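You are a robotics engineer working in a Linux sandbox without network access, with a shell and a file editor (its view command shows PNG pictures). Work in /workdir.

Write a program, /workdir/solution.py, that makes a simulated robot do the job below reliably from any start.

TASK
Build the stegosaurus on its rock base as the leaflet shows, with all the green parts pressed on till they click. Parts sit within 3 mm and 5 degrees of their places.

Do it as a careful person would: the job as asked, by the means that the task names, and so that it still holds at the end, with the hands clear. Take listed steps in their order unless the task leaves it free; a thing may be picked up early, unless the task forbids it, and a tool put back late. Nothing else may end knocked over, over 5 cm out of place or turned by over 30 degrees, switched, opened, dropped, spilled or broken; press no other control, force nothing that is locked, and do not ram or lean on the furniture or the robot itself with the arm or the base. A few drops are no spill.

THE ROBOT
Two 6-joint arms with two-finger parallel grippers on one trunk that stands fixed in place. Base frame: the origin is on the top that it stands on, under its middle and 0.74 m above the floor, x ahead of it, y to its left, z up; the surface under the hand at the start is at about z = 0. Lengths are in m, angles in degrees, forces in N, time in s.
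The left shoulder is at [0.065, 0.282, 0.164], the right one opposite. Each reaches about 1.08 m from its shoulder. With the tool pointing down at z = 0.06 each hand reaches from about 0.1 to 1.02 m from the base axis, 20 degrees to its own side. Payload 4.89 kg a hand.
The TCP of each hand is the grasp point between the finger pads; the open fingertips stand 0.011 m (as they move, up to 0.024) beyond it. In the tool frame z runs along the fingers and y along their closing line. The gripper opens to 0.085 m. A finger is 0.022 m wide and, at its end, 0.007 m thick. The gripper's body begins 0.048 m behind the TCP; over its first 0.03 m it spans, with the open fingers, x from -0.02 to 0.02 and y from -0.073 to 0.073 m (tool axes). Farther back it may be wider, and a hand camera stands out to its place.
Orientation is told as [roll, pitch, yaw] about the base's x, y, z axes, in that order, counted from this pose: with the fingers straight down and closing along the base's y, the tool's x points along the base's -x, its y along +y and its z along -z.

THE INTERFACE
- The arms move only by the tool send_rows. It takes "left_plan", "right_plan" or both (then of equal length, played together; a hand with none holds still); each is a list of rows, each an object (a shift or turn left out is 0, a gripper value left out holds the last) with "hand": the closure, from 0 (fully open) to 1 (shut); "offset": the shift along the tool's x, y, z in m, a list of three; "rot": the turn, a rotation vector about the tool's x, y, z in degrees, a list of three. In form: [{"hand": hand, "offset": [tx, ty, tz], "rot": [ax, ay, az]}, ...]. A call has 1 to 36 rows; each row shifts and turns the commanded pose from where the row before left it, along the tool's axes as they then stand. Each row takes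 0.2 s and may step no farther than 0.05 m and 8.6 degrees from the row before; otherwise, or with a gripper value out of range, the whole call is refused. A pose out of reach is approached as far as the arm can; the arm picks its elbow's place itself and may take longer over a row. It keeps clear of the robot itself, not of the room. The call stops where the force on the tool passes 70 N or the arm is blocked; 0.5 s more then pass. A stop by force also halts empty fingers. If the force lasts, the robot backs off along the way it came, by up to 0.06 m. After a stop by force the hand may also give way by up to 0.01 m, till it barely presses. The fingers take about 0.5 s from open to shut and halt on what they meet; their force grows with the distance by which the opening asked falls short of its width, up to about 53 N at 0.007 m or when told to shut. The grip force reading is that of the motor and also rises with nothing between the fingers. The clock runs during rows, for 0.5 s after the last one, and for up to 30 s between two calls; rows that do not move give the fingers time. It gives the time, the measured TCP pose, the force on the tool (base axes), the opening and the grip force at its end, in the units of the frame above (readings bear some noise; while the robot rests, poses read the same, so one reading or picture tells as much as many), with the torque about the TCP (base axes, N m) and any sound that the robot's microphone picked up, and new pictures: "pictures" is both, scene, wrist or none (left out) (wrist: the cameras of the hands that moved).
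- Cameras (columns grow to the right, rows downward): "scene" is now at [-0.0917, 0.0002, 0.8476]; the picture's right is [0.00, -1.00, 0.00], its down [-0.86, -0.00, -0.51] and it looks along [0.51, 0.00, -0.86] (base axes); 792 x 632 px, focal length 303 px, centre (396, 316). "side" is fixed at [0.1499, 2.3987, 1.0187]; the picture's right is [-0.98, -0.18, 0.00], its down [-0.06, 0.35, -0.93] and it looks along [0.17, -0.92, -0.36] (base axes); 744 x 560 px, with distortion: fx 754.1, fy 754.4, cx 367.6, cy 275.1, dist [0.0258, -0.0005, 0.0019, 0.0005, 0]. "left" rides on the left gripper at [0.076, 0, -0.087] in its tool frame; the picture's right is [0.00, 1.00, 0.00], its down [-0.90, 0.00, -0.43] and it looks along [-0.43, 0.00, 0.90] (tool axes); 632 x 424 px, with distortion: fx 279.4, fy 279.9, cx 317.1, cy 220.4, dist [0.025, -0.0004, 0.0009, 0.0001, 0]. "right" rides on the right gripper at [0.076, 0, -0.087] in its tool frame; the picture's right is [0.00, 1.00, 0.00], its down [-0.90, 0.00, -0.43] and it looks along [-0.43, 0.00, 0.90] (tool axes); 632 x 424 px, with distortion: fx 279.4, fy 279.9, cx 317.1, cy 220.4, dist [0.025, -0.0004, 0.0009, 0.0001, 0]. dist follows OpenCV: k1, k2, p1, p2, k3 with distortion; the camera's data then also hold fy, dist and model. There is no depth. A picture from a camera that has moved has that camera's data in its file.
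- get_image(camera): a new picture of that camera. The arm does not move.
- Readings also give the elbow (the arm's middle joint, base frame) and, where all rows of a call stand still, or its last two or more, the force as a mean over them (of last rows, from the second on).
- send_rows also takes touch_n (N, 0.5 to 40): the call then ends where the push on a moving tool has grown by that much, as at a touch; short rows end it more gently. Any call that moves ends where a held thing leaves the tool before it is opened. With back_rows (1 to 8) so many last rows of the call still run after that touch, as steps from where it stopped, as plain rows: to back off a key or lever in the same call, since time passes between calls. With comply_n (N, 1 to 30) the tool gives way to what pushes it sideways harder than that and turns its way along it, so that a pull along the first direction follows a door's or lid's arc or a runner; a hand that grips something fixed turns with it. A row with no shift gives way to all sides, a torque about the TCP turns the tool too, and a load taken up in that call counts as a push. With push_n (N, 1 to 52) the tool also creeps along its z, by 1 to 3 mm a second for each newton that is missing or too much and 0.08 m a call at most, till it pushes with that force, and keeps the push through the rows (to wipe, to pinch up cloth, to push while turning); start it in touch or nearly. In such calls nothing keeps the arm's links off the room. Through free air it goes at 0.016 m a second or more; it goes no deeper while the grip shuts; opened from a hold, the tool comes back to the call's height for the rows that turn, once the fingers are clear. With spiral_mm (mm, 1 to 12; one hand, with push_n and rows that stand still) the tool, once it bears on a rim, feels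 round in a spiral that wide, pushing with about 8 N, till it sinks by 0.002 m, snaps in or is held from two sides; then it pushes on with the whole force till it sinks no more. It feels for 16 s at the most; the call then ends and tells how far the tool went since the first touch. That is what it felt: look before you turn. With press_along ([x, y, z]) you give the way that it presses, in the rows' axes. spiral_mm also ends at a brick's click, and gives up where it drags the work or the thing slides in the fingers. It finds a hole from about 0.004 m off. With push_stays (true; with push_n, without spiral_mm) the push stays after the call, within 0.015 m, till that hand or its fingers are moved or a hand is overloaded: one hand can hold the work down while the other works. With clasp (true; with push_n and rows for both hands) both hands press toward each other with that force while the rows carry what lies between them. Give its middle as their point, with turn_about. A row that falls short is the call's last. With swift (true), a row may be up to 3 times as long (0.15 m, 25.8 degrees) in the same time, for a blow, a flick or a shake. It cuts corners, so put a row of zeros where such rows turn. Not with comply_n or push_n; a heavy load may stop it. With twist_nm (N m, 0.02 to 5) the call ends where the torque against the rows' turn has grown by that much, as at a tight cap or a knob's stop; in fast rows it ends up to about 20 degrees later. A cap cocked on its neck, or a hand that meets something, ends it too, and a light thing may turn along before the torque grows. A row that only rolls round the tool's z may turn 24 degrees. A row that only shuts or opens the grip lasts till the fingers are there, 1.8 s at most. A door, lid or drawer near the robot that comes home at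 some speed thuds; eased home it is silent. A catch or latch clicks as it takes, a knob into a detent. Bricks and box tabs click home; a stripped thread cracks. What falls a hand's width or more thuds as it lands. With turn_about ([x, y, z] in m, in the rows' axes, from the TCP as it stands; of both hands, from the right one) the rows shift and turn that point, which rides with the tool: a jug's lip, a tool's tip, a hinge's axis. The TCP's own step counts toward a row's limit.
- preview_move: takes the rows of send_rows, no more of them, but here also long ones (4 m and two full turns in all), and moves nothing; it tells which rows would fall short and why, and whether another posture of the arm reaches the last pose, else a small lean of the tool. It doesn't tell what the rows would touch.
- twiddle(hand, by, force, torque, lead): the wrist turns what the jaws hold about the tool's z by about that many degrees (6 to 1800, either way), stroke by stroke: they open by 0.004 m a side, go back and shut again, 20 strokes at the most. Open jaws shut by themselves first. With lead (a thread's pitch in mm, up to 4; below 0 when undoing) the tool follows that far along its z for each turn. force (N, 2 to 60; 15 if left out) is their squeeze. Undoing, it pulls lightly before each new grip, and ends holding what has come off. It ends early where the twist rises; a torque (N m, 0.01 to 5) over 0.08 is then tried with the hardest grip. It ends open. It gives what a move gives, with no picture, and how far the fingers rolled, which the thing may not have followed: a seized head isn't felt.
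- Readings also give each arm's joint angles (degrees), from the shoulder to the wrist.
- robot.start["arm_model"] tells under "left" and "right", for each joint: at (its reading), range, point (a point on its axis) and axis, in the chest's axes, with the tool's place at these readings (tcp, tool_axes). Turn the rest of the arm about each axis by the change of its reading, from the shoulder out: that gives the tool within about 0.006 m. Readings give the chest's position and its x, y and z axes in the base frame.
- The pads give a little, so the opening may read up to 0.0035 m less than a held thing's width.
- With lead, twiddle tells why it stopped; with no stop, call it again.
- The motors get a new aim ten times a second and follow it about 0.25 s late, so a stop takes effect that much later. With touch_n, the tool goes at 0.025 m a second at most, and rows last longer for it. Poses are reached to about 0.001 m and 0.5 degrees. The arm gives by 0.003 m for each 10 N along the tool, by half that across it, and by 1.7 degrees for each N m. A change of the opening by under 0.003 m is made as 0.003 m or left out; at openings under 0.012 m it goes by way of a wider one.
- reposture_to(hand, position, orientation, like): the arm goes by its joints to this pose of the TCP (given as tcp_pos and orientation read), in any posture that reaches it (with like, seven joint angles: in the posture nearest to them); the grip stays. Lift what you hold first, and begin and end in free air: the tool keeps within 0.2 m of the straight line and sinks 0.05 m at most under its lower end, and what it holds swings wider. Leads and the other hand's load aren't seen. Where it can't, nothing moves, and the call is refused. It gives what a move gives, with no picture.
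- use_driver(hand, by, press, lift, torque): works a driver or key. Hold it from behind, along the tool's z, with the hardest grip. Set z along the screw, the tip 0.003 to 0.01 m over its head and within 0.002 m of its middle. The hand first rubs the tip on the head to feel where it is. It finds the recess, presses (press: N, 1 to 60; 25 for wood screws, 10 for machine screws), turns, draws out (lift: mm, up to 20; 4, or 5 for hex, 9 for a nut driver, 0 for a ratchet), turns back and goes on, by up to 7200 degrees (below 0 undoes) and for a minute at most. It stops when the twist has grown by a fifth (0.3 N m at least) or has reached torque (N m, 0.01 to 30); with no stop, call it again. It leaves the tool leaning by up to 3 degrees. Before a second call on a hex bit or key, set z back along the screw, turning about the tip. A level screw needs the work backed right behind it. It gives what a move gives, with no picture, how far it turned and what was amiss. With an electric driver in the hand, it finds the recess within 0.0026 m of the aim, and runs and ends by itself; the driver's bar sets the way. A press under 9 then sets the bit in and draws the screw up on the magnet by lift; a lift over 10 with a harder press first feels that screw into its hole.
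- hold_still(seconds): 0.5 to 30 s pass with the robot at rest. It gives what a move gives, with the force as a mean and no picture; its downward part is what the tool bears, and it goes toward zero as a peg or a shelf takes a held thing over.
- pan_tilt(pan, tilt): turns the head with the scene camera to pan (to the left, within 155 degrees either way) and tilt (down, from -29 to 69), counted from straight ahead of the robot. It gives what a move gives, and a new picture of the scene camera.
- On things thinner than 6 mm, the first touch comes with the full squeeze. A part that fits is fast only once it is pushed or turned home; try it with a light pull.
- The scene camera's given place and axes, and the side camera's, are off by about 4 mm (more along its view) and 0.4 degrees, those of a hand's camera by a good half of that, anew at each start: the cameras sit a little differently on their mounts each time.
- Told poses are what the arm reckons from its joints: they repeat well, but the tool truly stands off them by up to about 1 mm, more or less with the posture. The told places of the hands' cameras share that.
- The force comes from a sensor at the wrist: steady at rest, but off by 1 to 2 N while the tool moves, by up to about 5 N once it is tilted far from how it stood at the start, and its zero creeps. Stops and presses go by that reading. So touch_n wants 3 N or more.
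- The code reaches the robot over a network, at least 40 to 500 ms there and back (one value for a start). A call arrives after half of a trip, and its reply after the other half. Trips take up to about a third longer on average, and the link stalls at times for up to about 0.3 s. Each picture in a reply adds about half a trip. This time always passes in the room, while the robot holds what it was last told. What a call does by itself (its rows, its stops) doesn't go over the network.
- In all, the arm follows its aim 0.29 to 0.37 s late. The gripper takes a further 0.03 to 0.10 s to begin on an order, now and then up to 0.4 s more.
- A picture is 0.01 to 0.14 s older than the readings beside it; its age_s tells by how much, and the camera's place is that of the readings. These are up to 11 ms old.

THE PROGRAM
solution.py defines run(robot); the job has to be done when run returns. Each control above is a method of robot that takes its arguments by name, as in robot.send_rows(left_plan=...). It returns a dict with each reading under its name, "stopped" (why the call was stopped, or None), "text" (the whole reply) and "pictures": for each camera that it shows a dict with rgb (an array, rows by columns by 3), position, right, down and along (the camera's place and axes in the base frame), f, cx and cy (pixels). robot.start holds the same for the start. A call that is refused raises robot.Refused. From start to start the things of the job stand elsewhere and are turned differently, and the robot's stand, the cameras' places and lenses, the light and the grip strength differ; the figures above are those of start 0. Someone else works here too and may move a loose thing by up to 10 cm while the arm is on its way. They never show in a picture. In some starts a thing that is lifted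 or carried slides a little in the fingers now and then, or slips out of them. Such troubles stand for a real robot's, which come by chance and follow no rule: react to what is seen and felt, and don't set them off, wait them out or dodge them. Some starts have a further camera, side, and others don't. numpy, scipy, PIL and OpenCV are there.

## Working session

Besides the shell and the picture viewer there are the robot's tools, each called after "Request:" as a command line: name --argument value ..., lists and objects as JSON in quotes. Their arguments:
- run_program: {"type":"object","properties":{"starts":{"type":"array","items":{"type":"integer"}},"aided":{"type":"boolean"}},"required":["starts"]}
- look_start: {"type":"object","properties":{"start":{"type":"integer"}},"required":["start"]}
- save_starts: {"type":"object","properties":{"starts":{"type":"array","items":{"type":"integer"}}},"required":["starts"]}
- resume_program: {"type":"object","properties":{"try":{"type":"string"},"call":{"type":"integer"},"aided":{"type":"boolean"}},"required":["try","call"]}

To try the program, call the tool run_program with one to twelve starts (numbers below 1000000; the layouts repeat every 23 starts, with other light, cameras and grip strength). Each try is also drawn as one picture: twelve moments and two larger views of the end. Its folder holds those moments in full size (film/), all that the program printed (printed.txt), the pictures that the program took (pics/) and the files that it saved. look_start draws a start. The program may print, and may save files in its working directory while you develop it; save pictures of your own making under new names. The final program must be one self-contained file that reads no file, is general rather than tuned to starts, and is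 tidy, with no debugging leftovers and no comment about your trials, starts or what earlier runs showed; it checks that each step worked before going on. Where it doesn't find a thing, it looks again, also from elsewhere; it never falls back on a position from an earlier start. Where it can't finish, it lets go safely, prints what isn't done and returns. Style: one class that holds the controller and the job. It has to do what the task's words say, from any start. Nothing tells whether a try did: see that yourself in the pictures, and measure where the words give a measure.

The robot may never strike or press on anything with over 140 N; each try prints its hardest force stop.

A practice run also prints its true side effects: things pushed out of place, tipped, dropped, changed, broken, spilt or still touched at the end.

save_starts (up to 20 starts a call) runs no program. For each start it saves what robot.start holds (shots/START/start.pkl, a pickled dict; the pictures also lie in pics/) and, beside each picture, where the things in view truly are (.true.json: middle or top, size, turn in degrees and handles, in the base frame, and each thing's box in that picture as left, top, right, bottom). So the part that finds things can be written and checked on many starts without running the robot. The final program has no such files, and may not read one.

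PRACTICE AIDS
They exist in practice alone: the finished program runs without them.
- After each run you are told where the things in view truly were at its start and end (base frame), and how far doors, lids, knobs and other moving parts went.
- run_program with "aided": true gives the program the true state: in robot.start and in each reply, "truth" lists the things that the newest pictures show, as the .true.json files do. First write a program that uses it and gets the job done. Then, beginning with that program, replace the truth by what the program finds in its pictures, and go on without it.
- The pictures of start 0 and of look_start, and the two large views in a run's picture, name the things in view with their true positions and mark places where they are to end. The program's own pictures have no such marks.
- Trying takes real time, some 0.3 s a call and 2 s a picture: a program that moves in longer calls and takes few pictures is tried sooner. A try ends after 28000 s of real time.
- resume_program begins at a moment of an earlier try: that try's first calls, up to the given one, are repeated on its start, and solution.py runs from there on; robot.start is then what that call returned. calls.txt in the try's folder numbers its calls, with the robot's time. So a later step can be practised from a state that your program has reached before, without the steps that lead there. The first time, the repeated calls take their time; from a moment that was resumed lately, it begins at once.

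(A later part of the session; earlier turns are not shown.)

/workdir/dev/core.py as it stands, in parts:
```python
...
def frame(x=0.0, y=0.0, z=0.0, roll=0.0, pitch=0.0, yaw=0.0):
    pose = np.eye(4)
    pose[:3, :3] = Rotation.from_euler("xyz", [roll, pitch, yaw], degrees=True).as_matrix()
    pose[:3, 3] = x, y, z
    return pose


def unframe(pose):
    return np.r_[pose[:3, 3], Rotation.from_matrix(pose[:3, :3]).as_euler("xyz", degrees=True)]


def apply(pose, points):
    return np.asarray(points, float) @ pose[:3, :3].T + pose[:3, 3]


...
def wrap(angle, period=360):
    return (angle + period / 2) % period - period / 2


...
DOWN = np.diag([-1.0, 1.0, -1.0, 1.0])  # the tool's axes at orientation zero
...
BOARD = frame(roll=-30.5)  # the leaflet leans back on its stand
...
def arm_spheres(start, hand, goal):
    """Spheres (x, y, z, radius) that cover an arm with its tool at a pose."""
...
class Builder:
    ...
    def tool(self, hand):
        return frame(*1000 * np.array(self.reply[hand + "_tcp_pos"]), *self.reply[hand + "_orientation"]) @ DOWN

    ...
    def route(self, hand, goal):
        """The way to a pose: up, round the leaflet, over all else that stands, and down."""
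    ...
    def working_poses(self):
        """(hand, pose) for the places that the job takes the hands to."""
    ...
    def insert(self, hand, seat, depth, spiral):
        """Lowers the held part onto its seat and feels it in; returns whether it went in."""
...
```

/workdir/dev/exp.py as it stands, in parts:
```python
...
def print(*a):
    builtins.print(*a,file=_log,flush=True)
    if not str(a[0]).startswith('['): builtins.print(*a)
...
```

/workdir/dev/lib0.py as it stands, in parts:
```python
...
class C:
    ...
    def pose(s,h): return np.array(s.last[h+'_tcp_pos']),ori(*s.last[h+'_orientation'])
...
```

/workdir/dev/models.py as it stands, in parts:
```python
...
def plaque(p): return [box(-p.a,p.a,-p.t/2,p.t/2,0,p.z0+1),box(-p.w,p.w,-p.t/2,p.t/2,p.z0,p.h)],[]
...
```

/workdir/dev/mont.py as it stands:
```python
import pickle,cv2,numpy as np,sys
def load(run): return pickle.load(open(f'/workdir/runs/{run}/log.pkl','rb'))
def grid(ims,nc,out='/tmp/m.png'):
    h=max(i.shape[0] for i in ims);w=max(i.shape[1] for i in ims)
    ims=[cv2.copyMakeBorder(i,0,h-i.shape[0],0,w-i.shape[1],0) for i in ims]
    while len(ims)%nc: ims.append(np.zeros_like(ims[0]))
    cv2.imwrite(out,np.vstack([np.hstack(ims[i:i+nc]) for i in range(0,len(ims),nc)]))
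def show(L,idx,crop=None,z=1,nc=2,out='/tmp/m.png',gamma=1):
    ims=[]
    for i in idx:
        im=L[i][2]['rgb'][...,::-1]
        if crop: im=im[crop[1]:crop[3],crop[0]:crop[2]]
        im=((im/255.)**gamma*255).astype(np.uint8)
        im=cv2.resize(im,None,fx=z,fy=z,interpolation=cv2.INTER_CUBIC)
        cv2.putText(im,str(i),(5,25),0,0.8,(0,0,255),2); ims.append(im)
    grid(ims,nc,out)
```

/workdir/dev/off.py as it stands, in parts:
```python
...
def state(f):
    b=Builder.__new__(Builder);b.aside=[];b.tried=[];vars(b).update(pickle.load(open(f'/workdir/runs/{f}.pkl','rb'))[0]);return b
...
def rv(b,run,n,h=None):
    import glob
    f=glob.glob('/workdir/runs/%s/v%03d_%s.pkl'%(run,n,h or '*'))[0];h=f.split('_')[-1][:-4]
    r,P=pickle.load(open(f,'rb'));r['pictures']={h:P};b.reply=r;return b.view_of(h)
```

```bash
cd /workdir; sed -n 112,128p runs/033_start45/log.txt | cut -c1-220; sed -n 325,336p runs/033_start45/log.txt | cut -c1-220; echo; sed -n 46,54p runs/033_start43/log.txt | cut -c1-220; sed -n 630,644p runs/033_start43/log.txt | cut -c1-220; ls runs/033_start43/v14*; python3 - <<'E'
import pickle
r,P=pickle.load(open('/workdir/runs/033_start45/v025_left.pkl','rb'))
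print([t for t in r['truth'] if 'leaf' in t['name'] or 'stand' in t['name']], [t['name'] for t in r['truth']])
r,P=pickle.load(open('/workdir/runs/033_start45/v023_scene.pkl','rb'))
print([t for t in r['truth'] if 'leaf' in t['name'] or 'stand' in t['name']])
print({k:v for k,v in r.items() if k not in('truth','text')})
d,n=pickle.load(open('/workdir/runs/033_start45/stand_182.pkl','rb'))
print(d['start']['arm_model']['left'])
E
```

```text
[196 381]   best base  0.76 [452.24 -22.22   0.65  -0.45  -0.03 107.43] d [-0.04 -0.98  0.66 -0.19  0.06  0.08]
[196 381]   best rack  0.00 [571.16 309.58   0.92   0.2   -0.1  108.8 ] d [ 0. -0.  0.  0.  0.  0.]
[196 381]   STRAY thin leg [ 340.   -205.87   10.  ] 0.18 [411.12 -85.92  14.     0.01  -0.01 113.7 ] right mid [411.12 -85.92  35.5 ]
[205 399]   best base  0.70 [449.5  -22.66  -0.62  -0.07   0.42 107.5 ] d [ 0.4   2.76 -1.25  0.37  0.45  0.08]
[205 399]   best rack  0.00 [571.16 309.58   0.92   0.2   -0.1  108.8 ] d [ 0. -0.  0.  0.  0.  0.]
[205 399]   STRAY thin leg [650.75 -48.47  10.  ] 0.85 [652.64 -54.64   8.11  90.14  -0.02 149.18] left mid [663.65 -36.18   8.06]
[205 399]   fit thin leg agree 0.91 [652.63 -54.66   7.95  90.17  -0.03 149.16] d [-0.   -0.16 -0.02  0.02 -0.02  0.01] 
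[205 399]   fit thin leg agree 0.87 [652.46 -54.59   7.96  90.14  -0.04 149.09] d [ 0.18 -0.15 -0.05 -0.   -0.08  0.02] 
[205 399]   fit thin leg agree 0.87 [652.79 -54.62   8.02  90.16  -0.05 149.21] d [-0.12 -0.09  0.1   0.02  0.04  0.03] 
[206 399]   PINCH left [652.64 -54.64   8.11  90.14  -0.02 149.18] tool [670.82 -21.2   25.67   0.06  45.    67.97] 22 hold [  1.53  17.66  37.99 -12.3  -44.47 -81.31]
[209 407]   TEXT left the left upper arm leant on something, up to 69 N | hardest press of base, trunk or arm so far: 79 N
second front leg, attempt 2: stopped in row 15 (left hand): the arm was blocked (upper arm on something outside); the commanded pose is now the measured one
[210 409]   TEXT right the left upper arm leant on something, up to 7 N | hardest press of base, trunk or arm so far: 79 N
[212 410]   TEXT right the left upper arm leant on something, up to 5 N | hardest press of base, trunk or arm so far: 79 N
[213 411]   TEXT left the left upper arm leant on something, up to 9 N | hardest press of base, trunk or arm so far: 79 N
[215 415]   TEXT left hardest press of base, trunk or arm so far: 79 N
[215 415]   STANDUP
[382 736]   TEXT right hardest press of base, trunk or arm so far: 79 N
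[382 736]   best base  0.66 [451.37 -22.91   0.54  -0.31  -0.01 107.09] d [-0.85 -0.58  0.4  -0.09  0.18 -0.28]
[382 736]   best rack  0.00 [571.29 309.76   0.99   0.19  -0.11 108.47] d [ 0.  0.  0. -0.  0.  0.]
[382 736]   STRAY belly [298.45 -31.04  10.  ] 0.72 [ 315.07  -53.58   32.04 -166.94    0.07   78.7 ] right mid [311.74 -52.94  17.42]
[382 736]   fit belly agree 0.85 [ 315.13  -53.55   32.23 -166.86   -0.16   78.78] d [ 0.04  0.01 -0.2   0.08  0.21 -0.14] 
[382 736]   fit belly agree 0.81 [ 314.71  -53.75   32.43 -166.8    -0.01   78.75] d [-0.24 -0.4  -0.31  0.14  0.07 -0.07] 
[382 736]   fit belly agree 0.70 [ 315.22  -53.9    32.33 -166.93   -0.01   78.63] d [-0.28  0.14 -0.33  0.    0.1   0.04] 
[383 736]   PINCH right [ 315.07  -53.58   32.04 -166.94    0.07   78.7 ] tool [315.71 -55.01  35.97 -18.17 -43.54 -88.59] 54 hold [  -1.28    0.     -4.03 -180.     44.92 -180.  ]
[385 764]   TEXT right the right forearm leant on something, up to 11 N | hardest press of base, trunk or arm so far: 79 N
[386 767]   TEXT right hardest press of base, trunk or arm so far: 79 N
[387 769]   TEXT right hardest press of base, trunk or arm so far: 79 N
[387 769]   closed right w 54 open 56.0 off [-0.35 -0.36 -0.45  0.27 -0.05 -0.28]

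[122 248]   best rack  0.62 [598.12 230.59   1.01  -0.04   0.12 -79.47] d [-0.15  0.43  0.12  0.03  0.1  -0.12]
[122 248]   STRAY plaque [620.41  22.62  10.  ] 0.75 [625.56  15.23  23.99 179.98   0.01  96.73] left mid [625.57  15.23  11.89]
[122 248]   fit plaque agree 0.65 [625.53  15.28  23.96 179.93   0.02  96.61] d [ 0.05 -0.03  0.03 -0.05 -0.01  0.12] 
[122 248]   fit plaque agree 0.79 [625.53  15.21  23.66 179.84   0.04  96.95] d [-0.02 -0.03  0.33 -0.14 -0.03 -0.23] 
[122 248]   fit plaque agree 0.88 [ 625.61   15.22   23.74 -179.93   -0.     96.74] d [-0.01  0.04  0.25  0.09  0.01 -0.01] 
[123 248]   PINCH left [625.56  15.23  23.99 179.98   0.01  96.73] tool [624.47  24.45  36.36  -0.03  45.    96.7 ] 5 hold [  9.28   0.   -12.37 180.   -44.99  -0.  ]
[125 260]   TEXT left the left upper arm leant on something, up to 5 N
[127 265]   closed left w 5 open 5.2 off [ 0.5  -0.18  0.02 -0.21  0.2   0.07]
[128 266]   HANDOVER
[1437 2621]   fit red plate agree 0.79 [610.37 245.95  14.16 -88.95   1.43  32.31] d [-0.17 -0.04  0.08  0.04  0.16  0.  ] 
[1437 2621]   fit red plate agree 0.87 [610.48 246.05  14.19 -89.02   1.42  32.4 ] d [-0.02 -0.08  0.11 -0.02  0.07 -0.  ] 
[1438 2621]   PINCH left [610.55 245.97  14.11 -89.     1.42  32.47] tool [590.95 269.77  36.15  -0.53  -0.   -20.66] 30 hold [ -4.3  -21.39  30.99  87.79  53.1   -2.76]
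[1442 2633]   closed left w 30 open 30.1 off [-0.24 -0.2   0.25  0.17  0.    0.14]
[1443 2634]   HANDOVER
[1449 2646]   fit red plate  0.86 [453.94 192.29  86.31 -48.64  25.64 156.3 ] d [-0.49  0.96  0.49 -0.12 -0.5   2.27] 
[1452 2652]   closed right w 5 open 5.2 off [-1.04  0.53  0.12 -0.11  0.05  0.73]
[1456 2660]   handed
[1456 2660]   SETDOWN right
[1460 2669]   TEXT right stopped in row 11 (right hand): the force on the tool changed by as much as was asked; the commanded pose now lies on the row's line, as far along as the tool got
[1461 2672]    push right 1 [ 275.94   92.78  -95.55   -0.12    0.1  -153.83] F [-1.2, 0.1, 0.5] open 4.9
[1463 2675]   TEXT right the right upper arm leant on something, up to 48 N | hardest press of base, trunk or arm so far: 48 N
[1463 2675]   set [440.12 180.73   1.84  -0.12   0.1  -90.31]
red plate, attempt 2: a place is out of the right hand's reach
[1465 2677]   TEXT left the right upper arm leant on something, up to 49 N | hardest press of base, trunk or arm so far: 49 N
runs/033_start43/v1403_left.pkl
runs/033_start43/v1405_left.pkl
runs/033_start43/v1408_left.pkl
runs/033_start43/v1426_left.pkl
runs/033_start43/v1428_left.pkl
runs/033_start43/v142_left.pkl
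runs/033_start43/v1430_left.pkl
runs/033_start43/v1433_left.pkl
runs/033_start43/v1435_left.pkl
runs/033_start43/v1437_left.pkl
runs/033_start43/v1449_right.pkl
runs/033_start43/v144_left.pkl
runs/033_start43/v146_left.pkl
runs/033_start43/v149_left.pkl
[] ['rock base', 'model belly', 'red back plate', 'orange back plate', 'orange back plate', 'yellow back plate', 'pink back plate', 'yellow back plate', 'pink back plate', 'tail spike', 'tail spike', 'title plaque', 'thin leg', 'thin leg', 'thick leg', 'thick leg']
[]
{'stopped': None, 'time': 45.3, 'left_tcp_pos': [0.4997, 0.33, 0.3198], 'left_orientation': [-0.3, -0.3, 0.4], 'left_wrist_force': [0.0, 0.0, 0.0], 'left_mean force': [-0.06, -0.03, 0.09], 'left_ft_torque': [-0.02, -0.01, -0.01], 'left_opening': 0.0598, 'left_grasp_force': 0.0, 'left_joint angles': [-6.0, -8.7, 0.0, 102.0, 93.6, 89.7, -5.6], 'left_elbow': [-0.0038, 0.406, 0.584], 'right_tcp_pos': [0.4995, -0.3306, 0.3201], 'right_orientation': [0.2, 0.2, -0.1], 'right_wrist_force': [0.0, 0.2, -1.0], 'right_mean force': [-0.01, 0.3, -1.14], 'right_ft_torque': [-0.04, 0.0, 0.0], 'right_opening': 0.0851, 'right_grasp_force': 0.1, 'right_joint angles': [-6.0, -8.5, 0.0, 101.7, 93.0, 89.8, -5.9], 'right_elbow': [-0.0021, -0.406, 0.5839], "left joints allow a turn about the tool's z of": [170.0, -180.0], 'chest position': [-0.0, -0.0001, 0.1639], 'chest axes': [[1.0, 0.0, 0.0], [0.0, 1.0, 0.0], [0.0, 0.0, 1.0]], 'head pan, tilt': [3.7, 52.4]}
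{'at': [-11.52, 14.94, 0.0, 85.01, 99.95, 90.01, -11.53], 'range': [[-170.0, 170.0], [-95.0, 112.0], [0.0, 0.0], [2.0, 164.0], [-66.0, 273.0], [-170.0, 170.0], [-175.0, 175.0]], 'point': [[0.06, 0.42, 0.0], [0.0876, 0.2848, 0.0], [0.0876, 0.2848, 0.0], [0.1687, 0.435, 0.4107], [0.5471, 0.5121, 0.343], [0.5724, 0.3877, 0.343], [0.6704, 0.4077, 0.243]], 'axis': [[0.0, 0.0, -1.0], [-0.1997, 0.9799, 0.0], [0.0, 0.0, 0.0], [-0.1997, 0.9799, 0.0], [0.1997, -0.9799, 0.0], [0.9799, 0.1997, 0.0002], [-0.0002, -0.0001, 1.0]], 'slides': [False, False, False, False, False, False, False], 'tcp': [0.6705, 0.4077, 0.101], 'tool_axes': [[-1.0, 0.0002, -0.0002], [0.0002, 1.0, 0.0001], [0.0002, 0.0001, -1.0]]}
```

```bash
cd /workdir; cat > /tmp/t1.py <<'E'
import sys; sys.path.insert(0,'/workdir/dev')
from off import *
def detail(b,h,pose):
    sp=arm_spheres(b.start,h,pose); local=apply(inv(b.leaflet.pose@BOARD),sp[:,:3])
    g=norm(local-local.clip([-210,0,0],[210,3,297]),axis=1)-sp[:,3]; k=g.argmin()
    return 'gap %.0f link %d.%d sphere %s local %s'%(g[k],k//15,k%15,sp[k].round(),local[k].round())
for run,st,v,h,t in (('033_start45','stand_182',205,'left',(670.82,-21.2,25.67,0.06,45,67.97)),('033_start43',None,122,'left',(624.47,24.45,36.36,-0.03,45,96.7)),('033_start45','stand_368',382,'right',(315.71,-55.01,35.97,-18.17,-43.54,-88.59))):
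    import glob
    if st is None: st=sorted(glob.glob('/workdir/runs/%s/stand_*'%run),key=lambda f:int(f.split('_')[-1][:-4]))[0].split('/')[-1][:-4]
    b=state(run+'/'+st); rv(b,run,v); tool=frame(*t)@DOWN
    print(run,st,unframe(b.leaflet.pose),unframe(b.leaflet.home))
    path=b.route(h,tool@frame(z=-50))+[tool]
    for p,q in zip(path,path[1:]):
        a,c=unframe(p@DOWN),unframe(q@DOWN); c[5]=a[5]+wrap(c[5]-a[5])
        for k in (.25,.5,.75,1): print('   ',(a+(c-a)*k).round(),detail(b,h,frame(*a+(c-a)*k)@DOWN))
E
python3 /tmp/t1.py
```

```text
033_start45 stand_182 [288.  -11.    0.    0.    0.   85.5] [291.  -39.    0.    0.    0.   85.5]
    [ 659.  -33.   99.    0.   11. -171.] gap 39 link 1.6 sphere [ 90. 245. 308.  50.] local [240.  31. 376.]
    [ 667.  -18.   98.    0.   22. -211.] gap 44 link 1.6 sphere [ 94. 252. 316.  50.] local [247.  24. 380.]
    [ 676.   -3.   97.    0.   34. -252.] gap 29 link 1.5 sphere [105. 264. 290.  50.] local [260.  28. 353.]
    [ 684.   12.   96.    0.   45. -292.] gap 13 link 1.5 sphere [137. 267. 278.  50.] local [266.   8. 327.]
    [684.  12.  87.   0.  45.  68.] gap 12 link 1.5 sphere [138. 267. 277.  50.] local [266.   7. 325.]
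    [684.  12.  79.   0.  45.  68.] gap 12 link 1.5 sphere [139. 267. 275.  50.] local [265.   7. 324.]
    [684.  12.  70.   0.  45.  68.] gap 11 link 1.5 sphere [140. 267. 274.  50.] local [265.   6. 322.]
    [684.  12.  61.   0.  45.  68.] gap 10 link 1.5 sphere [142. 267. 273.  50.] local [265.   6. 321.]
    [681.   3.  52.   0.  45.  68.] gap 9 link 1.5 sphere [141. 265. 272.  50.] local [264.   7. 320.]
    [677.  -5.  43.   0.  45.  68.] gap 7 link 1.5 sphere [140. 264. 270.  50.] local [263.   8. 319.]
    [674. -13.  35.   0.  45.  68.] gap 6 link 1.5 sphere [140. 263. 269.  50.] local [261.   9. 318.]
    [671. -21.  26.   0.  45.  68.] gap 4 link 1.5 sphere [140. 262. 267.  50.] local [260.  10. 316.]
033_start43 stand_106 [271.   -1.    0.    0.    0.   90.5] [306. -66.   0.   0.   0.  90.]
    [ 621.   32.   99.    0.   11. -163.] gap 35 link 1.5 sphere [ 67. 263. 296.  50.] local [266.  24. 358.]
    [ 621.   41.   98.    0.   22. -197.] gap 39 link 1.5 sphere [ 67. 266. 300.  50.] local [269.  22. 361.]
    [ 620.   50.   97.    0.   34. -230.] gap 30 link 1.4 sphere [ 75. 273. 274.  50.] local [276.  28. 334.]
    [ 620.   60.   96.   -0.   45. -263.] gap 22 link 1.4 sphere [103. 277. 271.  50.] local [279.   5. 318.]
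    [620.  60.  90.  -0.  45.  97.] gap 22 link 1.4 sphere [104. 277. 271.  50.] local [279.   5. 317.]
    [620.  60.  84.  -0.  45.  97.] gap 21 link 1.4 sphere [105. 277. 270.  50.] local [279.   4. 316.]
    [620.  60.  78.  -0.  45.  97.] gap 21 link 1.4 sphere [106. 276. 269.  50.] local [279.   3. 314.]
    [620.  60.  72.  -0.  45.  97.] gap 21 link 1.4 sphere [108. 276. 269.  50.] local [279.   2. 313.]
    [621.  51.  63.  -0.  45.  97.] gap 19 link 1.4 sphere [108. 275. 267.  50.] local [278.   3. 311.]
    [622.  42.  54.  -0.  45.  97.] gap 18 link 1.4 sphere [109. 274. 265.  50.] local [277.   3. 310.]
    [623.  33.  45.  -0.  45.  97.] gap 16 link 1.4 sphere [109. 273. 263.  50.] local [275.   4. 308.]
    [624.  24.  36.  -0.  45.  97.] gap 15 link 1.4 sphere [110. 272. 261.  50.] local [274.   4. 306.]
033_start45 stand_368 [288.  -11.    0.    0.    0.   85.5] [291.  -39.    0.    0.    0.   85.5]
    [315. -29. 102.  -4. -11. 165.] gap 69 link 5.14 sphere [324. -36. 160.  45.] local [ -22. -114.  119.]
    [320. -26. 102.  -9. -22. 201.] gap 84 link 5.14 sphere [344. -27. 157.  45.] local [ -12. -129.  106.]
    [325. -24. 102. -14. -33. 236.] gap 76 link 1.5 sphere [  23. -274.  303.   50.] local [-283.   56.  385.]
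    [330. -22. 102. -18. -44. 271.] gap 72 link 1.6 sphere [  26. -255.  319.   50.] local [-264.   47.  397.]
    [330. -22.  94. -18. -44. -89.] gap 71 link 1.6 sphere [  27. -254.  318.   50.] local [-263.   47.  396.]
    [330. -22.  86. -18. -44. -89.] gap 67 link 6.14 sphere [357.  92. 104.  38.] local [ 108. -105.   58.]
    [330. -22.  78. -18. -44. -89.] gap 63 link 6.14 sphere [357.  92.  96.  38.] local [ 108. -101.   51.]
    [330. -22.  70. -18. -44. -89.] gap 59 link 6.14 sphere [357.  92.  88.  38.] local [108. -97.  45.]
    [327. -30.  62. -18. -44. -89.] gap 52 link 6.14 sphere [354.  84.  79.  38.] local [ 99. -90.  39.]
    [323. -38.  53. -18. -44. -89.] gap 45 link 6.14 sphere [350.  75.  71.  38.] local [ 91. -83.  33.]
    [319. -47.  45. -18. -44. -89.] gap 38 link 6.14 sphere [346.  67.  62.  38.] local [ 82. -76.  27.]
    [316. -55.  36. -18. -44. -89.] gap 31 link 6.14 sphere [343.  59.  53.  38.] local [ 74. -69.  21.]
```

```bash
cd /workdir; cat > /tmp/t2.py <<'E'
import sys; sys.path.insert(0,'/workdir/dev')
from off import *
run='033_start45'; b=state(run+'/stand_368'); rv(b,run,382); h='right'
print(b.reply['right_joint angles'], unframe(b.tool(h)@DOWN))
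tool=frame(315.71,-55.01,35.97,-18.17,-43.54,-88.59)@DOWN
for p in (b.tool(h),tool@frame(z=-50),tool):
    sp=arm_spheres(b.start,h,p); local=apply(inv(b.leaflet.pose@BOARD),sp[:,:3])
    g=norm(local-local.clip([-210,0,0],[210,3,297]),axis=1)-sp[:,3]
    print('--')
    for k in range(7): print(k,sp[15*k].round(),sp[15*k+14].round(),'gap',g[15*k:15*k+15].min().round())
E
python3 /tmp/t2.py; ls runs/033_start45/film; grep -n "^38[3-6] " runs/033_start45/calls.txt
```

```text
[40.3, 5.0, 0.0, 123.8, 128.7, 89.8, -89.7] [309.6 -31.   99.6   0.1  -0.2 130. ]
--
0 [  60. -420.  164.   62.] [ -29. -315.  164.   62.] gap 141.0
1 [ -29. -315.  164.   50.] [  -1. -291.  587.   50.] gap 125.0
2 [  84. -391.  587.   45.] [ 316. -193.  342.   45.] gap 158.0
3 [ 316. -193.  342.   62.] [234. -96. 342.  62.] gap 73.0
4 [234. -96. 342.  55.] [310. -31. 242.  55.] gap 79.0
5 [310. -31. 242.  45.] [310. -31. 160.  45.] gap 56.0
6 [310. -31. 195.  38.] [355. -85. 194.  38.] gap 81.0
--
0 [  60. -420.  164.   62.] [ -40. -325.  164.   62.] gap 152.0
1 [ -40. -325.  164.   50.] [ 123. -152.  516.   50.] gap 66.0
2 [ 218. -242.  516.   45.] [446.  -0. 308.  45.] gap 209.0
3 [446.  -0. 308.  62.] [353.  87. 308.  62.] gap 144.0
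4 [353.  87. 308.  55.] [373.  72. 169.  55.] gap 98.0
5 [373.  72. 169.  45.] [348.  18. 112.  45.] gap 62.0
6 [359.  41. 136.  38.] [357.  92.  88.  38.] gap 59.0
--
0 [  60. -420.  164.   62.] [ -39. -324.  164.   62.] gap 150.0
1 [ -39. -324.  164.   50.] [ 122. -159.  522.   50.] gap 67.0
2 [ 216. -251.  522.   45.] [428. -34. 273.  45.] gap 196.0
3 [428. -34. 273.  62.] [337.  55. 273.  62.] gap 115.0
4 [337.  55. 273.  55.] [358.  39. 134.  55.] gap 70.0
5 [358.  39. 134.  45.] [334. -15.  78.  45.] gap 34.0
6 [344.   8. 102.  38.] [343.  59.  53.  38.] gap 31.0
00_0s.png
01_44s.png
02_120s.png
03_194s.png
04_310s.png
05_482s.png
06_756s.png
07_941s.png
08_1164s.png
09_1445s.png
10_1973s.png
11_2098s.png
383:383 756.1 s preview_move
384:384 756.3 s preview_move
385:385 764.4 s send_rows
386:386 767.3 s send_rows
```

```bash
cd /workdir; grep -c "leant on" runs/0{21,22,25,27,28,31,32}_start*/log.txt 2>/dev/null | grep -v ":0"; grep -h "leant on" runs/0{28,31,32}_start*/log.txt | cut -c1-150 | head; cat > /tmp/t3.py <<'E'
import sys; sys.path.insert(0,'/workdir/dev')
from off import *
import glob,os
for d in sorted(glob.glob('/workdir/runs/0[23][1238]_start*')):
    run=d.split('/')[-1]
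    if not os.path.exists(d+'/plaque.pkl'): continue
    try: b=state(run+'/plaque'); 
    except Exception as e: continue
    if not hasattr(b,'leaflet') or not hasattr(b.leaflet,'home'): continue
    out={}
    for hand,pose in b.working_poses():
        sp=arm_spheres(b.start,hand,pose); local=apply(inv(b.leaflet.pose@BOARD),sp[:,:3])
        g=norm(local-local.clip([-210,0,0],[210,3,297]),axis=1)-sp[:,3]; k=g.argmin()
        if g[k]<out.get(hand,(1e9,))[0]: out[hand]=(round(g[k]),'%d.%d'%(k//15,k%15),pose[:3,3].round())
    print(run,unframe(b.leaflet.home)[[0,1,5]],unframe(b.leaflet.pose)[[0,1,5]],out)
E
python3 /tmp/t3.py
```

```text
runs/022_start19/log.txt:8
runs/022_start7/log.txt:6
runs/027_start17/log.txt:1
runs/028_start15/log.txt:1
runs/028_start6/log.txt:1
runs/031_start21/log.txt:2
runs/031_start6/log.txt:1
runs/032_start37/log.txt:2
runs/032_start43/log.txt:14
[482 874]   TEXT left the right upper arm leant on something, up to 15 N
[521 1027]   TEXT left the right upper arm leant on something, up to 5 N
[492 989]   TEXT left the right upper arm leant on something, up to 16 N
[493 992]   TEXT left the right upper arm leant on something, up to 6 N
[531 1080]   TEXT left the right upper arm leant on something, up to 5 N
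[534 984]   TEXT right the left upper arm leant on something, up to 8 N
[535 986]   TEXT right the left upper arm leant on something, up to 6 N
[126 288]   TEXT left the left upper arm leant on something, up to 76 N | hardest press of base, trunk or arm so far: 74 N | stopped in row 29 (left h
[127 290]   TEXT right the left upper arm leant on something, up to 66 N | hardest press of base, trunk or arm so far: 74 N
[129 292]   TEXT right the left upper arm leant on something, up to 66 N | hardest press of base, trunk or arm so far: 74 N
021_start0 [341.   76.   88.5] [341.   76.   88.5] {'left': (22, '1.4', array([547., 415.,  40.])), 'right': (-49, '3.9', array([214., -14.,  27.]))}
021_start12 [263.  64.  88.] [290.89   2.99  88.  ] {'left': (31, '1.3', array([541., 351.,  40.])), 'right': (30, '3.14', array([ 273., -283.,   27.]))}
022_start12 [263.  64.  88.] [290.89   2.99  88.  ] {'left': (31, '1.3', array([541., 350.,  40.])), 'right': (30, '3.14', array([ 272., -282.,   27.]))}
022_start19 [277.  -99.   89.5] [277.09 -89.    89.5 ] {'left': (96, '1.7', array([542., -67.,  45.])), 'right': (-42, '1.2', array([ 532., -488.,   27.]))}
022_start7 [265. -93.  93.] [263.43 -63.04  93.  ] {'left': (70, '1.7', array([ 506., -184.,  119.])), 'right': (-37, '1.3', array([ 547., -380.,   27.]))}
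022_start8 [284.  14.  93.] [284.  14.  93.] {'left': (23, '1.3', array([563., 326.,  40.])), 'right': (35, '1.4', array([ 646., -315.,   27.]))}
028_start15 [275.  -77.   86.5] [245.   -5.   86.5] {'left': (19, '1.4', array([582., 240.,  40.])), 'right': (18, '1.5', array([564.,   8.,  56.]))}
028_start19 [275. -99.  89.] [299.   9.  89.] {'left': (27, '1.4', array([624., 217.,  40.])), 'right': (34, '1.5', array([ 658., -175.,   27.]))}
028_start21 [ 290. -140.   86.] [283.    0.   85.5] {'left': (27, '1.3', array([556., 378.,  40.])), 'right': (29, '1.4', array([ 642., -186.,   27.]))}
028_start22 [292. -48.  86.] [288.   -3.   85.5] {'left': (29, '1.4', array([631., 230.,  40.])), 'right': (30, '1.4', array([ 634., -243.,   27.]))}
028_start3 [283.  -26.   96.5] [310. -10.  96.] {'left': (21, '6.14', array([349., 219.,  27.])), 'right': (29, '1.5', array([ 657., -207.,   27.]))}
028_start4 [ 312.  -125.    88.5] [310.  -7.  89.] {'left': (32, '1.7', array([ 620., -147.,  120.])), 'right': (28, '1.4', array([ 650., -242.,   27.]))}
028_start6 [263. -91.  93.] [283.  -1.  93.] {'left': (33, '1.4', array([604., 176.,  40.])), 'right': (21, '1.4', array([ 634., -310.,   27.]))}
028_start9 [305.  -26.   85.5] [305.  -26.   85.5] {'left': (41, '6.14', array([403., 223.,  27.])), 'right': (14, '1.4', array([ 637., -279.,   27.]))}
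031_start21 [ 290. -140.   86.] [283.   -3.   85.5] {'left': (29, '1.3', array([560., 378.,  40.])), 'right': (26, '1.4', array([ 642., -186.,   27.]))}
031_start3 [283. -23.  97.] [310. -18.  97.] {'left': (28, '6.14', array([349., 219.,  27.])), 'right': (24, '1.3', array([ 539., -475.,   27.]))}
031_start6 [263. -91.  93.] [284.   0.  93.] {'left': (32, '1.4', array([607., 226.,  40.])), 'right': (22, '1.4', array([ 634., -310.,   27.]))}
031_start9 [305.  -26.   85.5] [305.  -26.   85.5] {'left': (41, '6.14', array([403., 223.,  27.])), 'right': (14, '1.4', array([ 637., -279.,   27.]))}
032_start24 [332.  -20.   88.5] [332.  -20.   88.5] {'left': (32, '6.14', array([387., 247.,  27.])), 'right': (19, '3.14', array([ 305., -311.,   27.]))}
032_start25 [306.   32.  100.5] [306.   32.  100.5] {'left': (25, '1.3', array([597., 306.,  40.])), 'right': (29, '6.14', array([ 379., -181.,  100.]))}
032_start30 [267.  -94.   92.5] [260.    2.   91.5] {'left': (21, '6.14', array([303., 251.,  27.])), 'right': (11, '1.4', array([ 657., -133.,   27.]))}
032_start33 [283.  16.  98.] [305.   32.   98.5] {'left': (22, '1.3', array([554., 355.,  40.])), 'right': (27, '3.14', array([ 259., -279.,   27.]))}
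032_start34 [332. 102.  92.] [313.   17.   92.5] {'left': (30, '1.3', array([542., 396.,  40.])), 'right': (43, '3.14', array([ 314., -301.,   27.]))}
032_start36 [307.   43.   94.5] [288.   11.   94.5] {'left': (25, '1.4', array([604., 217.,  40.])), 'right': (30, '1.4', array([ 658., -268.,   27.]))}
032_start37 [265.  34.  93.] [270.  16.  93.] {'left': (16, '1.3', array([588., 280.,  40.])), 'right': (25, '3.14', array([ 258., -280.,   27.]))}
032_start40 [313.   73.   86.5] [313.   73.   86.5] {'left': (16, '6.14', array([385., 299.,  27.])), 'right': (100, '6.14', array([448., -34.,  55.]))}
032_start41 [304.  -38.   90.5] [301.  -10.   90.5] {'left': (48, '1.3', array([544., 368.,  40.])), 'right': (27, '1.3', array([ 595., -403.,   27.]))}
032_start42 [278. -99.  89.] [306.  -5.  89.] {'left': (41, '1.4', array([628., 218.,  40.])), 'right': (26, '1.5', array([ 658., -181.,   27.]))}
032_start43 [306. -66.  90.] [299. -11.  91.] {'left': (19, '6.14', array([323., 249.,  27.])), 'right': (20, '1.4', array([ 633., -299.,   27.]))}
032_start45 [291.  -39.   85.5] [288. -14.  86.] {'left': (37, '1.4', array([634., 233.,  40.])), 'right': (18, '1.4', array([ 639., -243.,   27.]))}
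033_start30 [267.  -94.   92.5] [258.   3.  92.] {'left': (20, '1.5', array([542., -79.,  45.])), 'right': (11, '1.4', array([ 657., -133.,   27.]))}
033_start41 [304.  -41.   89.5] [303. -14.  89.] {'left': (20, '6.14', array([320.,  57., 110.])), 'right': (25, '1.3', array([ 596., -402.,   27.]))}
033_start43 [306. -66.  90.] [303.  -11.   90.5] {'left': (17, '6.14', array([323., 249.,  27.])), 'right': (12, '6.14', array([ 317., -188.,  100.]))}
033_start45 [291.  -39.   85.5] [288.  -11.   85.5] {'left': (35, '1.4', array([634., 233.,  40.])), 'right': (22, '1.4', array([ 639., -242.,   27.]))}
```

```bash
cd /workdir; for r in 028_start15 028_start6 031_start21 031_start6 032_start37; do echo $r; grep -B3 -A3 "leant on" runs/$r/log.txt | cut -c1-200; done; grep -n "^4[89][0-9] " runs/031_start21/calls.txt | tr '\n' ';'; ls runs/031_start21/v4[89]* runs/031_start21/v5*
```

```text
028_start15
[459 839]   best tail  0.94 [540.55  48.98  75.42   0.03   0.23  63.49] d [ 0.01 -0.17 -0.06  0.06  0.01 -0.15]
[459 839]   fit spike  0.95 [587.59 141.85  80.97  -0.01  -0.03  63.3 ] d [ 0.1  -0.65  0.47 -0.01 -0.03 -0.19] 
[472 857] SLIDE [263.  -5.   0.   0.   0.  86.] [275.  -77.    0.    0.    0.   86.5]
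[482 874]   TEXT left the right upper arm leant on something, up to 15 N
The stegosaurus is built.
real 1511 s
028_start6
hind orange plate, attempt 7: the fingers did not get hold of the orange plate
Stopped: the hind orange plate could not be fitted
[511 1007] SLIDE [284.  -2.   0.   0.   0.  93.] [263. -91.   0.   0.   0.  93.]
[521 1027]   TEXT left the right upper arm leant on something, up to 5 N
Not fitted: hind orange plate, pink neck plate, yellow neck plate, yellow tail plate, pink tail plate, inner spike, outer spike
real 1395 s
031_start21
[469 946]   best tail  0.94 [435.63  11.82  74.24  -0.1    0.18 114.1 ] d [-0.04 -0.2  -0.35  0.02  0.02 -0.12]
[469 946]   fit spike  0.91 [393.53 106.89  80.74  -0.01  -0.06 113.62] d [-0.02 -0.39  0.24 -0.01 -0.06 -0.48] 
[482 968] SLIDE [285.    0.    0.    0.    0.   84.5] [ 290. -140.    0.    0.    0.   86.]
[492 989]   TEXT left the right upper arm leant on something, up to 16 N
[493 992]   TEXT left the right upper arm leant on something, up to 6 N
The stegosaurus is built.
real 1639 s
031_start6
[508 1039]   best tail  0.93 [506.54  68.59  75.87  -0.08   0.28  80.99] d [-0.02  0.08 -0.03  0.05  0.01  0.  ]
[508 1039]   fit spike  0.96 [523.62 171.64  80.79  -0.01  -0.04  81.25] d [ 0.45 -0.74  0.29 -0.01 -0.04  0.25] 
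[521 1060] SLIDE [284.  -3.   0.   0.   0.  93.] [263. -91.   0.   0.   0.  93.]
[531 1080]   TEXT left the right upper arm leant on something, up to 5 N
The stegosaurus is built.
real 1695 s
032_start37
[511 950]   best tail  0.88 [499.69  27.62  75.14  -0.06   0.39  87.48] d [-0.1  -0.37 -0.08 -0.03  0.05  0.04]
[511 950]   fit spike  0.96 [504.58 131.94  80.78  -0.02   0.02  87.73] d [ 0.43 -0.29  0.28 -0.02  0.02  0.25] 
[524 968] SLIDE [275.   14.    0.    0.    0.   92.5] [265.  34.   0.   0.   0.  93.]
[534 984]   TEXT right the left upper arm leant on something, up to 8 N
[535 986]   TEXT right the left upper arm leant on something, up to 6 N
The stegosaurus is built.
real 1638 s
480:480 965.3 s send_rows;481:481 965.6 s preview_move;482:482 968.1 s send_rows;483:483 968.8 s preview_move;484:484 970.3 s send_rows;485:485 970.6 s preview_move;486:486 972.1 s send_rows;487:487 972.4 s preview_move;488:488 972.6 s preview_move;489:489 978.3 s send_rows;490:490 981.9 s send_rows;491:491 983.5 s send_rows;492:492 989.2 s send_rows;493:493 991.8 s send_rows;494:494 992.0 s preview_move;495:495 994.7 s send_rows;496:496 995.0 s preview_move;497:497 999.1 s send_rows;498:498 1000.2 s send_rows;499:499 1001.3 s preview_move;runs/031_start21/v480_left.pkl
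runs/031_start21/v482_right.pkl
runs/031_start21/v498_scene.pkl
runs/031_start21/v500_left.pkl
runs/031_start21/v502_right.pkl
```

```bash
cd /workdir; cat > /tmp/t4.py <<'E'
import sys; sys.path.insert(0,'/workdir/dev')
from off import *
import glob,os,re
def detail(b,h,pose,L):
    sp=arm_spheres(b.start,h,pose); local=apply(inv(L@BOARD),sp[:,:3])
    g=norm(local-local.clip([-210,0,0],[210,3,297]),axis=1)-sp[:,3]; k=g.argmin()
    return 'gap %.0f link %d.%d sphere %s local %s; shoulder %.0f'%(g[k],k//15,k%15,sp[k].round(),local[k].round(),g[:15].min())
for d in sorted(glob.glob('/workdir/runs/028_start*')+glob.glob('/workdir/runs/03[12]_start*')):
    run=d.split('/')[-1]; log=open(d+'/log.txt').read()
    sl=re.findall(r'\[(\d+) \d+\] SLIDE',log)
    if len(sl)<2 or int(sl[-1])<300: continue
    b=state(run+'/plaque'); f=sorted(glob.glob(d+'/v*_scene.pkl'),key=lambda f:int(os.path.basename(f)[1:].split('_')[0]))[-1]
    b.reply=pickle.load(open(f,'rb'))[0]
    h='right' if b.leaflet.home[1,3]+b.leaflet.pose[1,3]<0 else 'left'
    ev=[l for l in log.split('\n') if 'leant' in l and int(l[1:].split()[0])>int(sl[-1])]
    print(run,h,unframe(b.leaflet.home)[[0,1,5]],b.tool(h)[:3,3].round(),b.reply[h+'_joint angles'][:2],detail(b,h,b.tool(h),b.leaflet.home),[e.split('up to')[1][:6] for e in ev])
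E
python3 /tmp/t4.py
```

```text
028_start15 right [275.  -77.   86.5] [ 500. -330.  319.] [-5.7, -8.3] gap -1 link 1.3 sphere [  61. -281.  254.   50.] local [-217.   45.  321.]; shoulder 14 [' 15 N']
028_start19 right [275. -99.  89.] [ 500. -331.  320.] [-5.7, -8.3] gap 8 link 1.3 sphere [  61. -281.  254.   50.] local [-186.   53.  326.]; shoulder 22 []
028_start21 right [ 290. -140.   86.] [ 400. -470.  320.] [-31.3, -24.3] gap -22 link 1.3 sphere [  99. -283.  247.   50.] local [-155.   30.  304.]; shoulder -22 []
028_start22 right [292. -48.  86.] [ 401. -470.  320.] [-31.1, -24.2] gap -6 link 1.3 sphere [  99. -283.  247.   50.] local [-248.   26.  302.]; shoulder 4 []
028_start3 right [283.  -26.   96.5] [ 500. -330.  320.] [-5.8, -8.4] gap 48 link 1.3 sphere [  61. -281.  254.   50.] local [-229.   86.  345.]; shoulder 58 []
028_start4 right [ 312.  -125.    88.5] [ 500. -330.  320.] [-5.8, -8.4] gap 44 link 1.3 sphere [  61. -282.  254.   50.] local [-163.   84.  344.]; shoulder 53 []
028_start6 right [263. -91.  93.] [ 500. -330.  321.] [-5.7, -8.6] gap 9 link 1.3 sphere [  60. -281.  254.   50.] local [-179.   54.  327.]; shoulder 23 [' 5 N']
031_start21 right [ 290. -140.   86.] [ 500. -330.  320.] [-5.8, -8.5] gap 16 link 1.3 sphere [  60. -281.  254.   50.] local [-157.   60.  330.]; shoulder 29 [' 16 N', ' 6 N']
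031_start3 right [283. -23.  97.] [ 500. -330.  320.] [-5.7, -8.3] gap 51 link 1.3 sphere [  61. -281.  254.   50.] local [-229.   88.  347.]; shoulder 60 []
031_start6 right [263. -91.  93.] [ 500. -330.  320.] [-5.9, -8.5] gap 9 link 1.3 sphere [  61. -281.  254.   50.] local [-179.   54.  326.]; shoulder 23 [' 5 N']
032_start30 right [267.  -94.   92.5] [ 500. -331.  319.] [-5.9, -8.4] gap 11 link 1.3 sphere [  61. -281.  254.   50.] local [-178.   55.  327.]; shoulder 25 []
032_start33 left [283.  16.  98.] [500. 330. 319.] [-6.1, -8.5] gap 39 link 1.3 sphere [ 61. 281. 254.  50.] local [294.  28. 312.]; shoulder 40 []
032_start34 left [332. 102.  92.] [500. 330. 320.] [-5.8, -8.3] gap 61 link 1.2 sphere [ 65. 282. 224.  50.] local [189. 111. 325.]; shoulder 68 []
032_start36 left [307.   43.   94.5] [500. 330. 320.] [-5.8, -8.3] gap 37 link 1.3 sphere [ 61. 281. 254.  50.] local [257.  66. 334.]; shoulder 47 []
032_start37 left [265.  34.  93.] [499. 330. 319.] [-5.9, -8.4] gap 11 link 1.3 sphere [ 61. 282. 254.  50.] local [258.  36. 316.]; shoulder 20 [' 8 N', ' 6 N']
032_start41 right [304.  -38.   90.5] [ 501. -330.  320.] [-5.8, -8.3] gap 47 link 1.3 sphere [  61. -282.  254.   50.] local [-241.   82.  343.]; shoulder 56 []
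032_start42 right [278. -99.  89.] [ 500. -330.  321.] [-5.8, -8.6] gap 11 link 1.3 sphere [  61. -281.  254.   50.] local [-186.   56.  328.]; shoulder 25 []
032_start45 right [291.  -39.   85.5] [ 500. -330.  320.] [-5.7, -8.5] gap 26 link 1.3 sphere [  60. -281.  254.   50.] local [-260.   53.  326.]; shoulder 36 []
```

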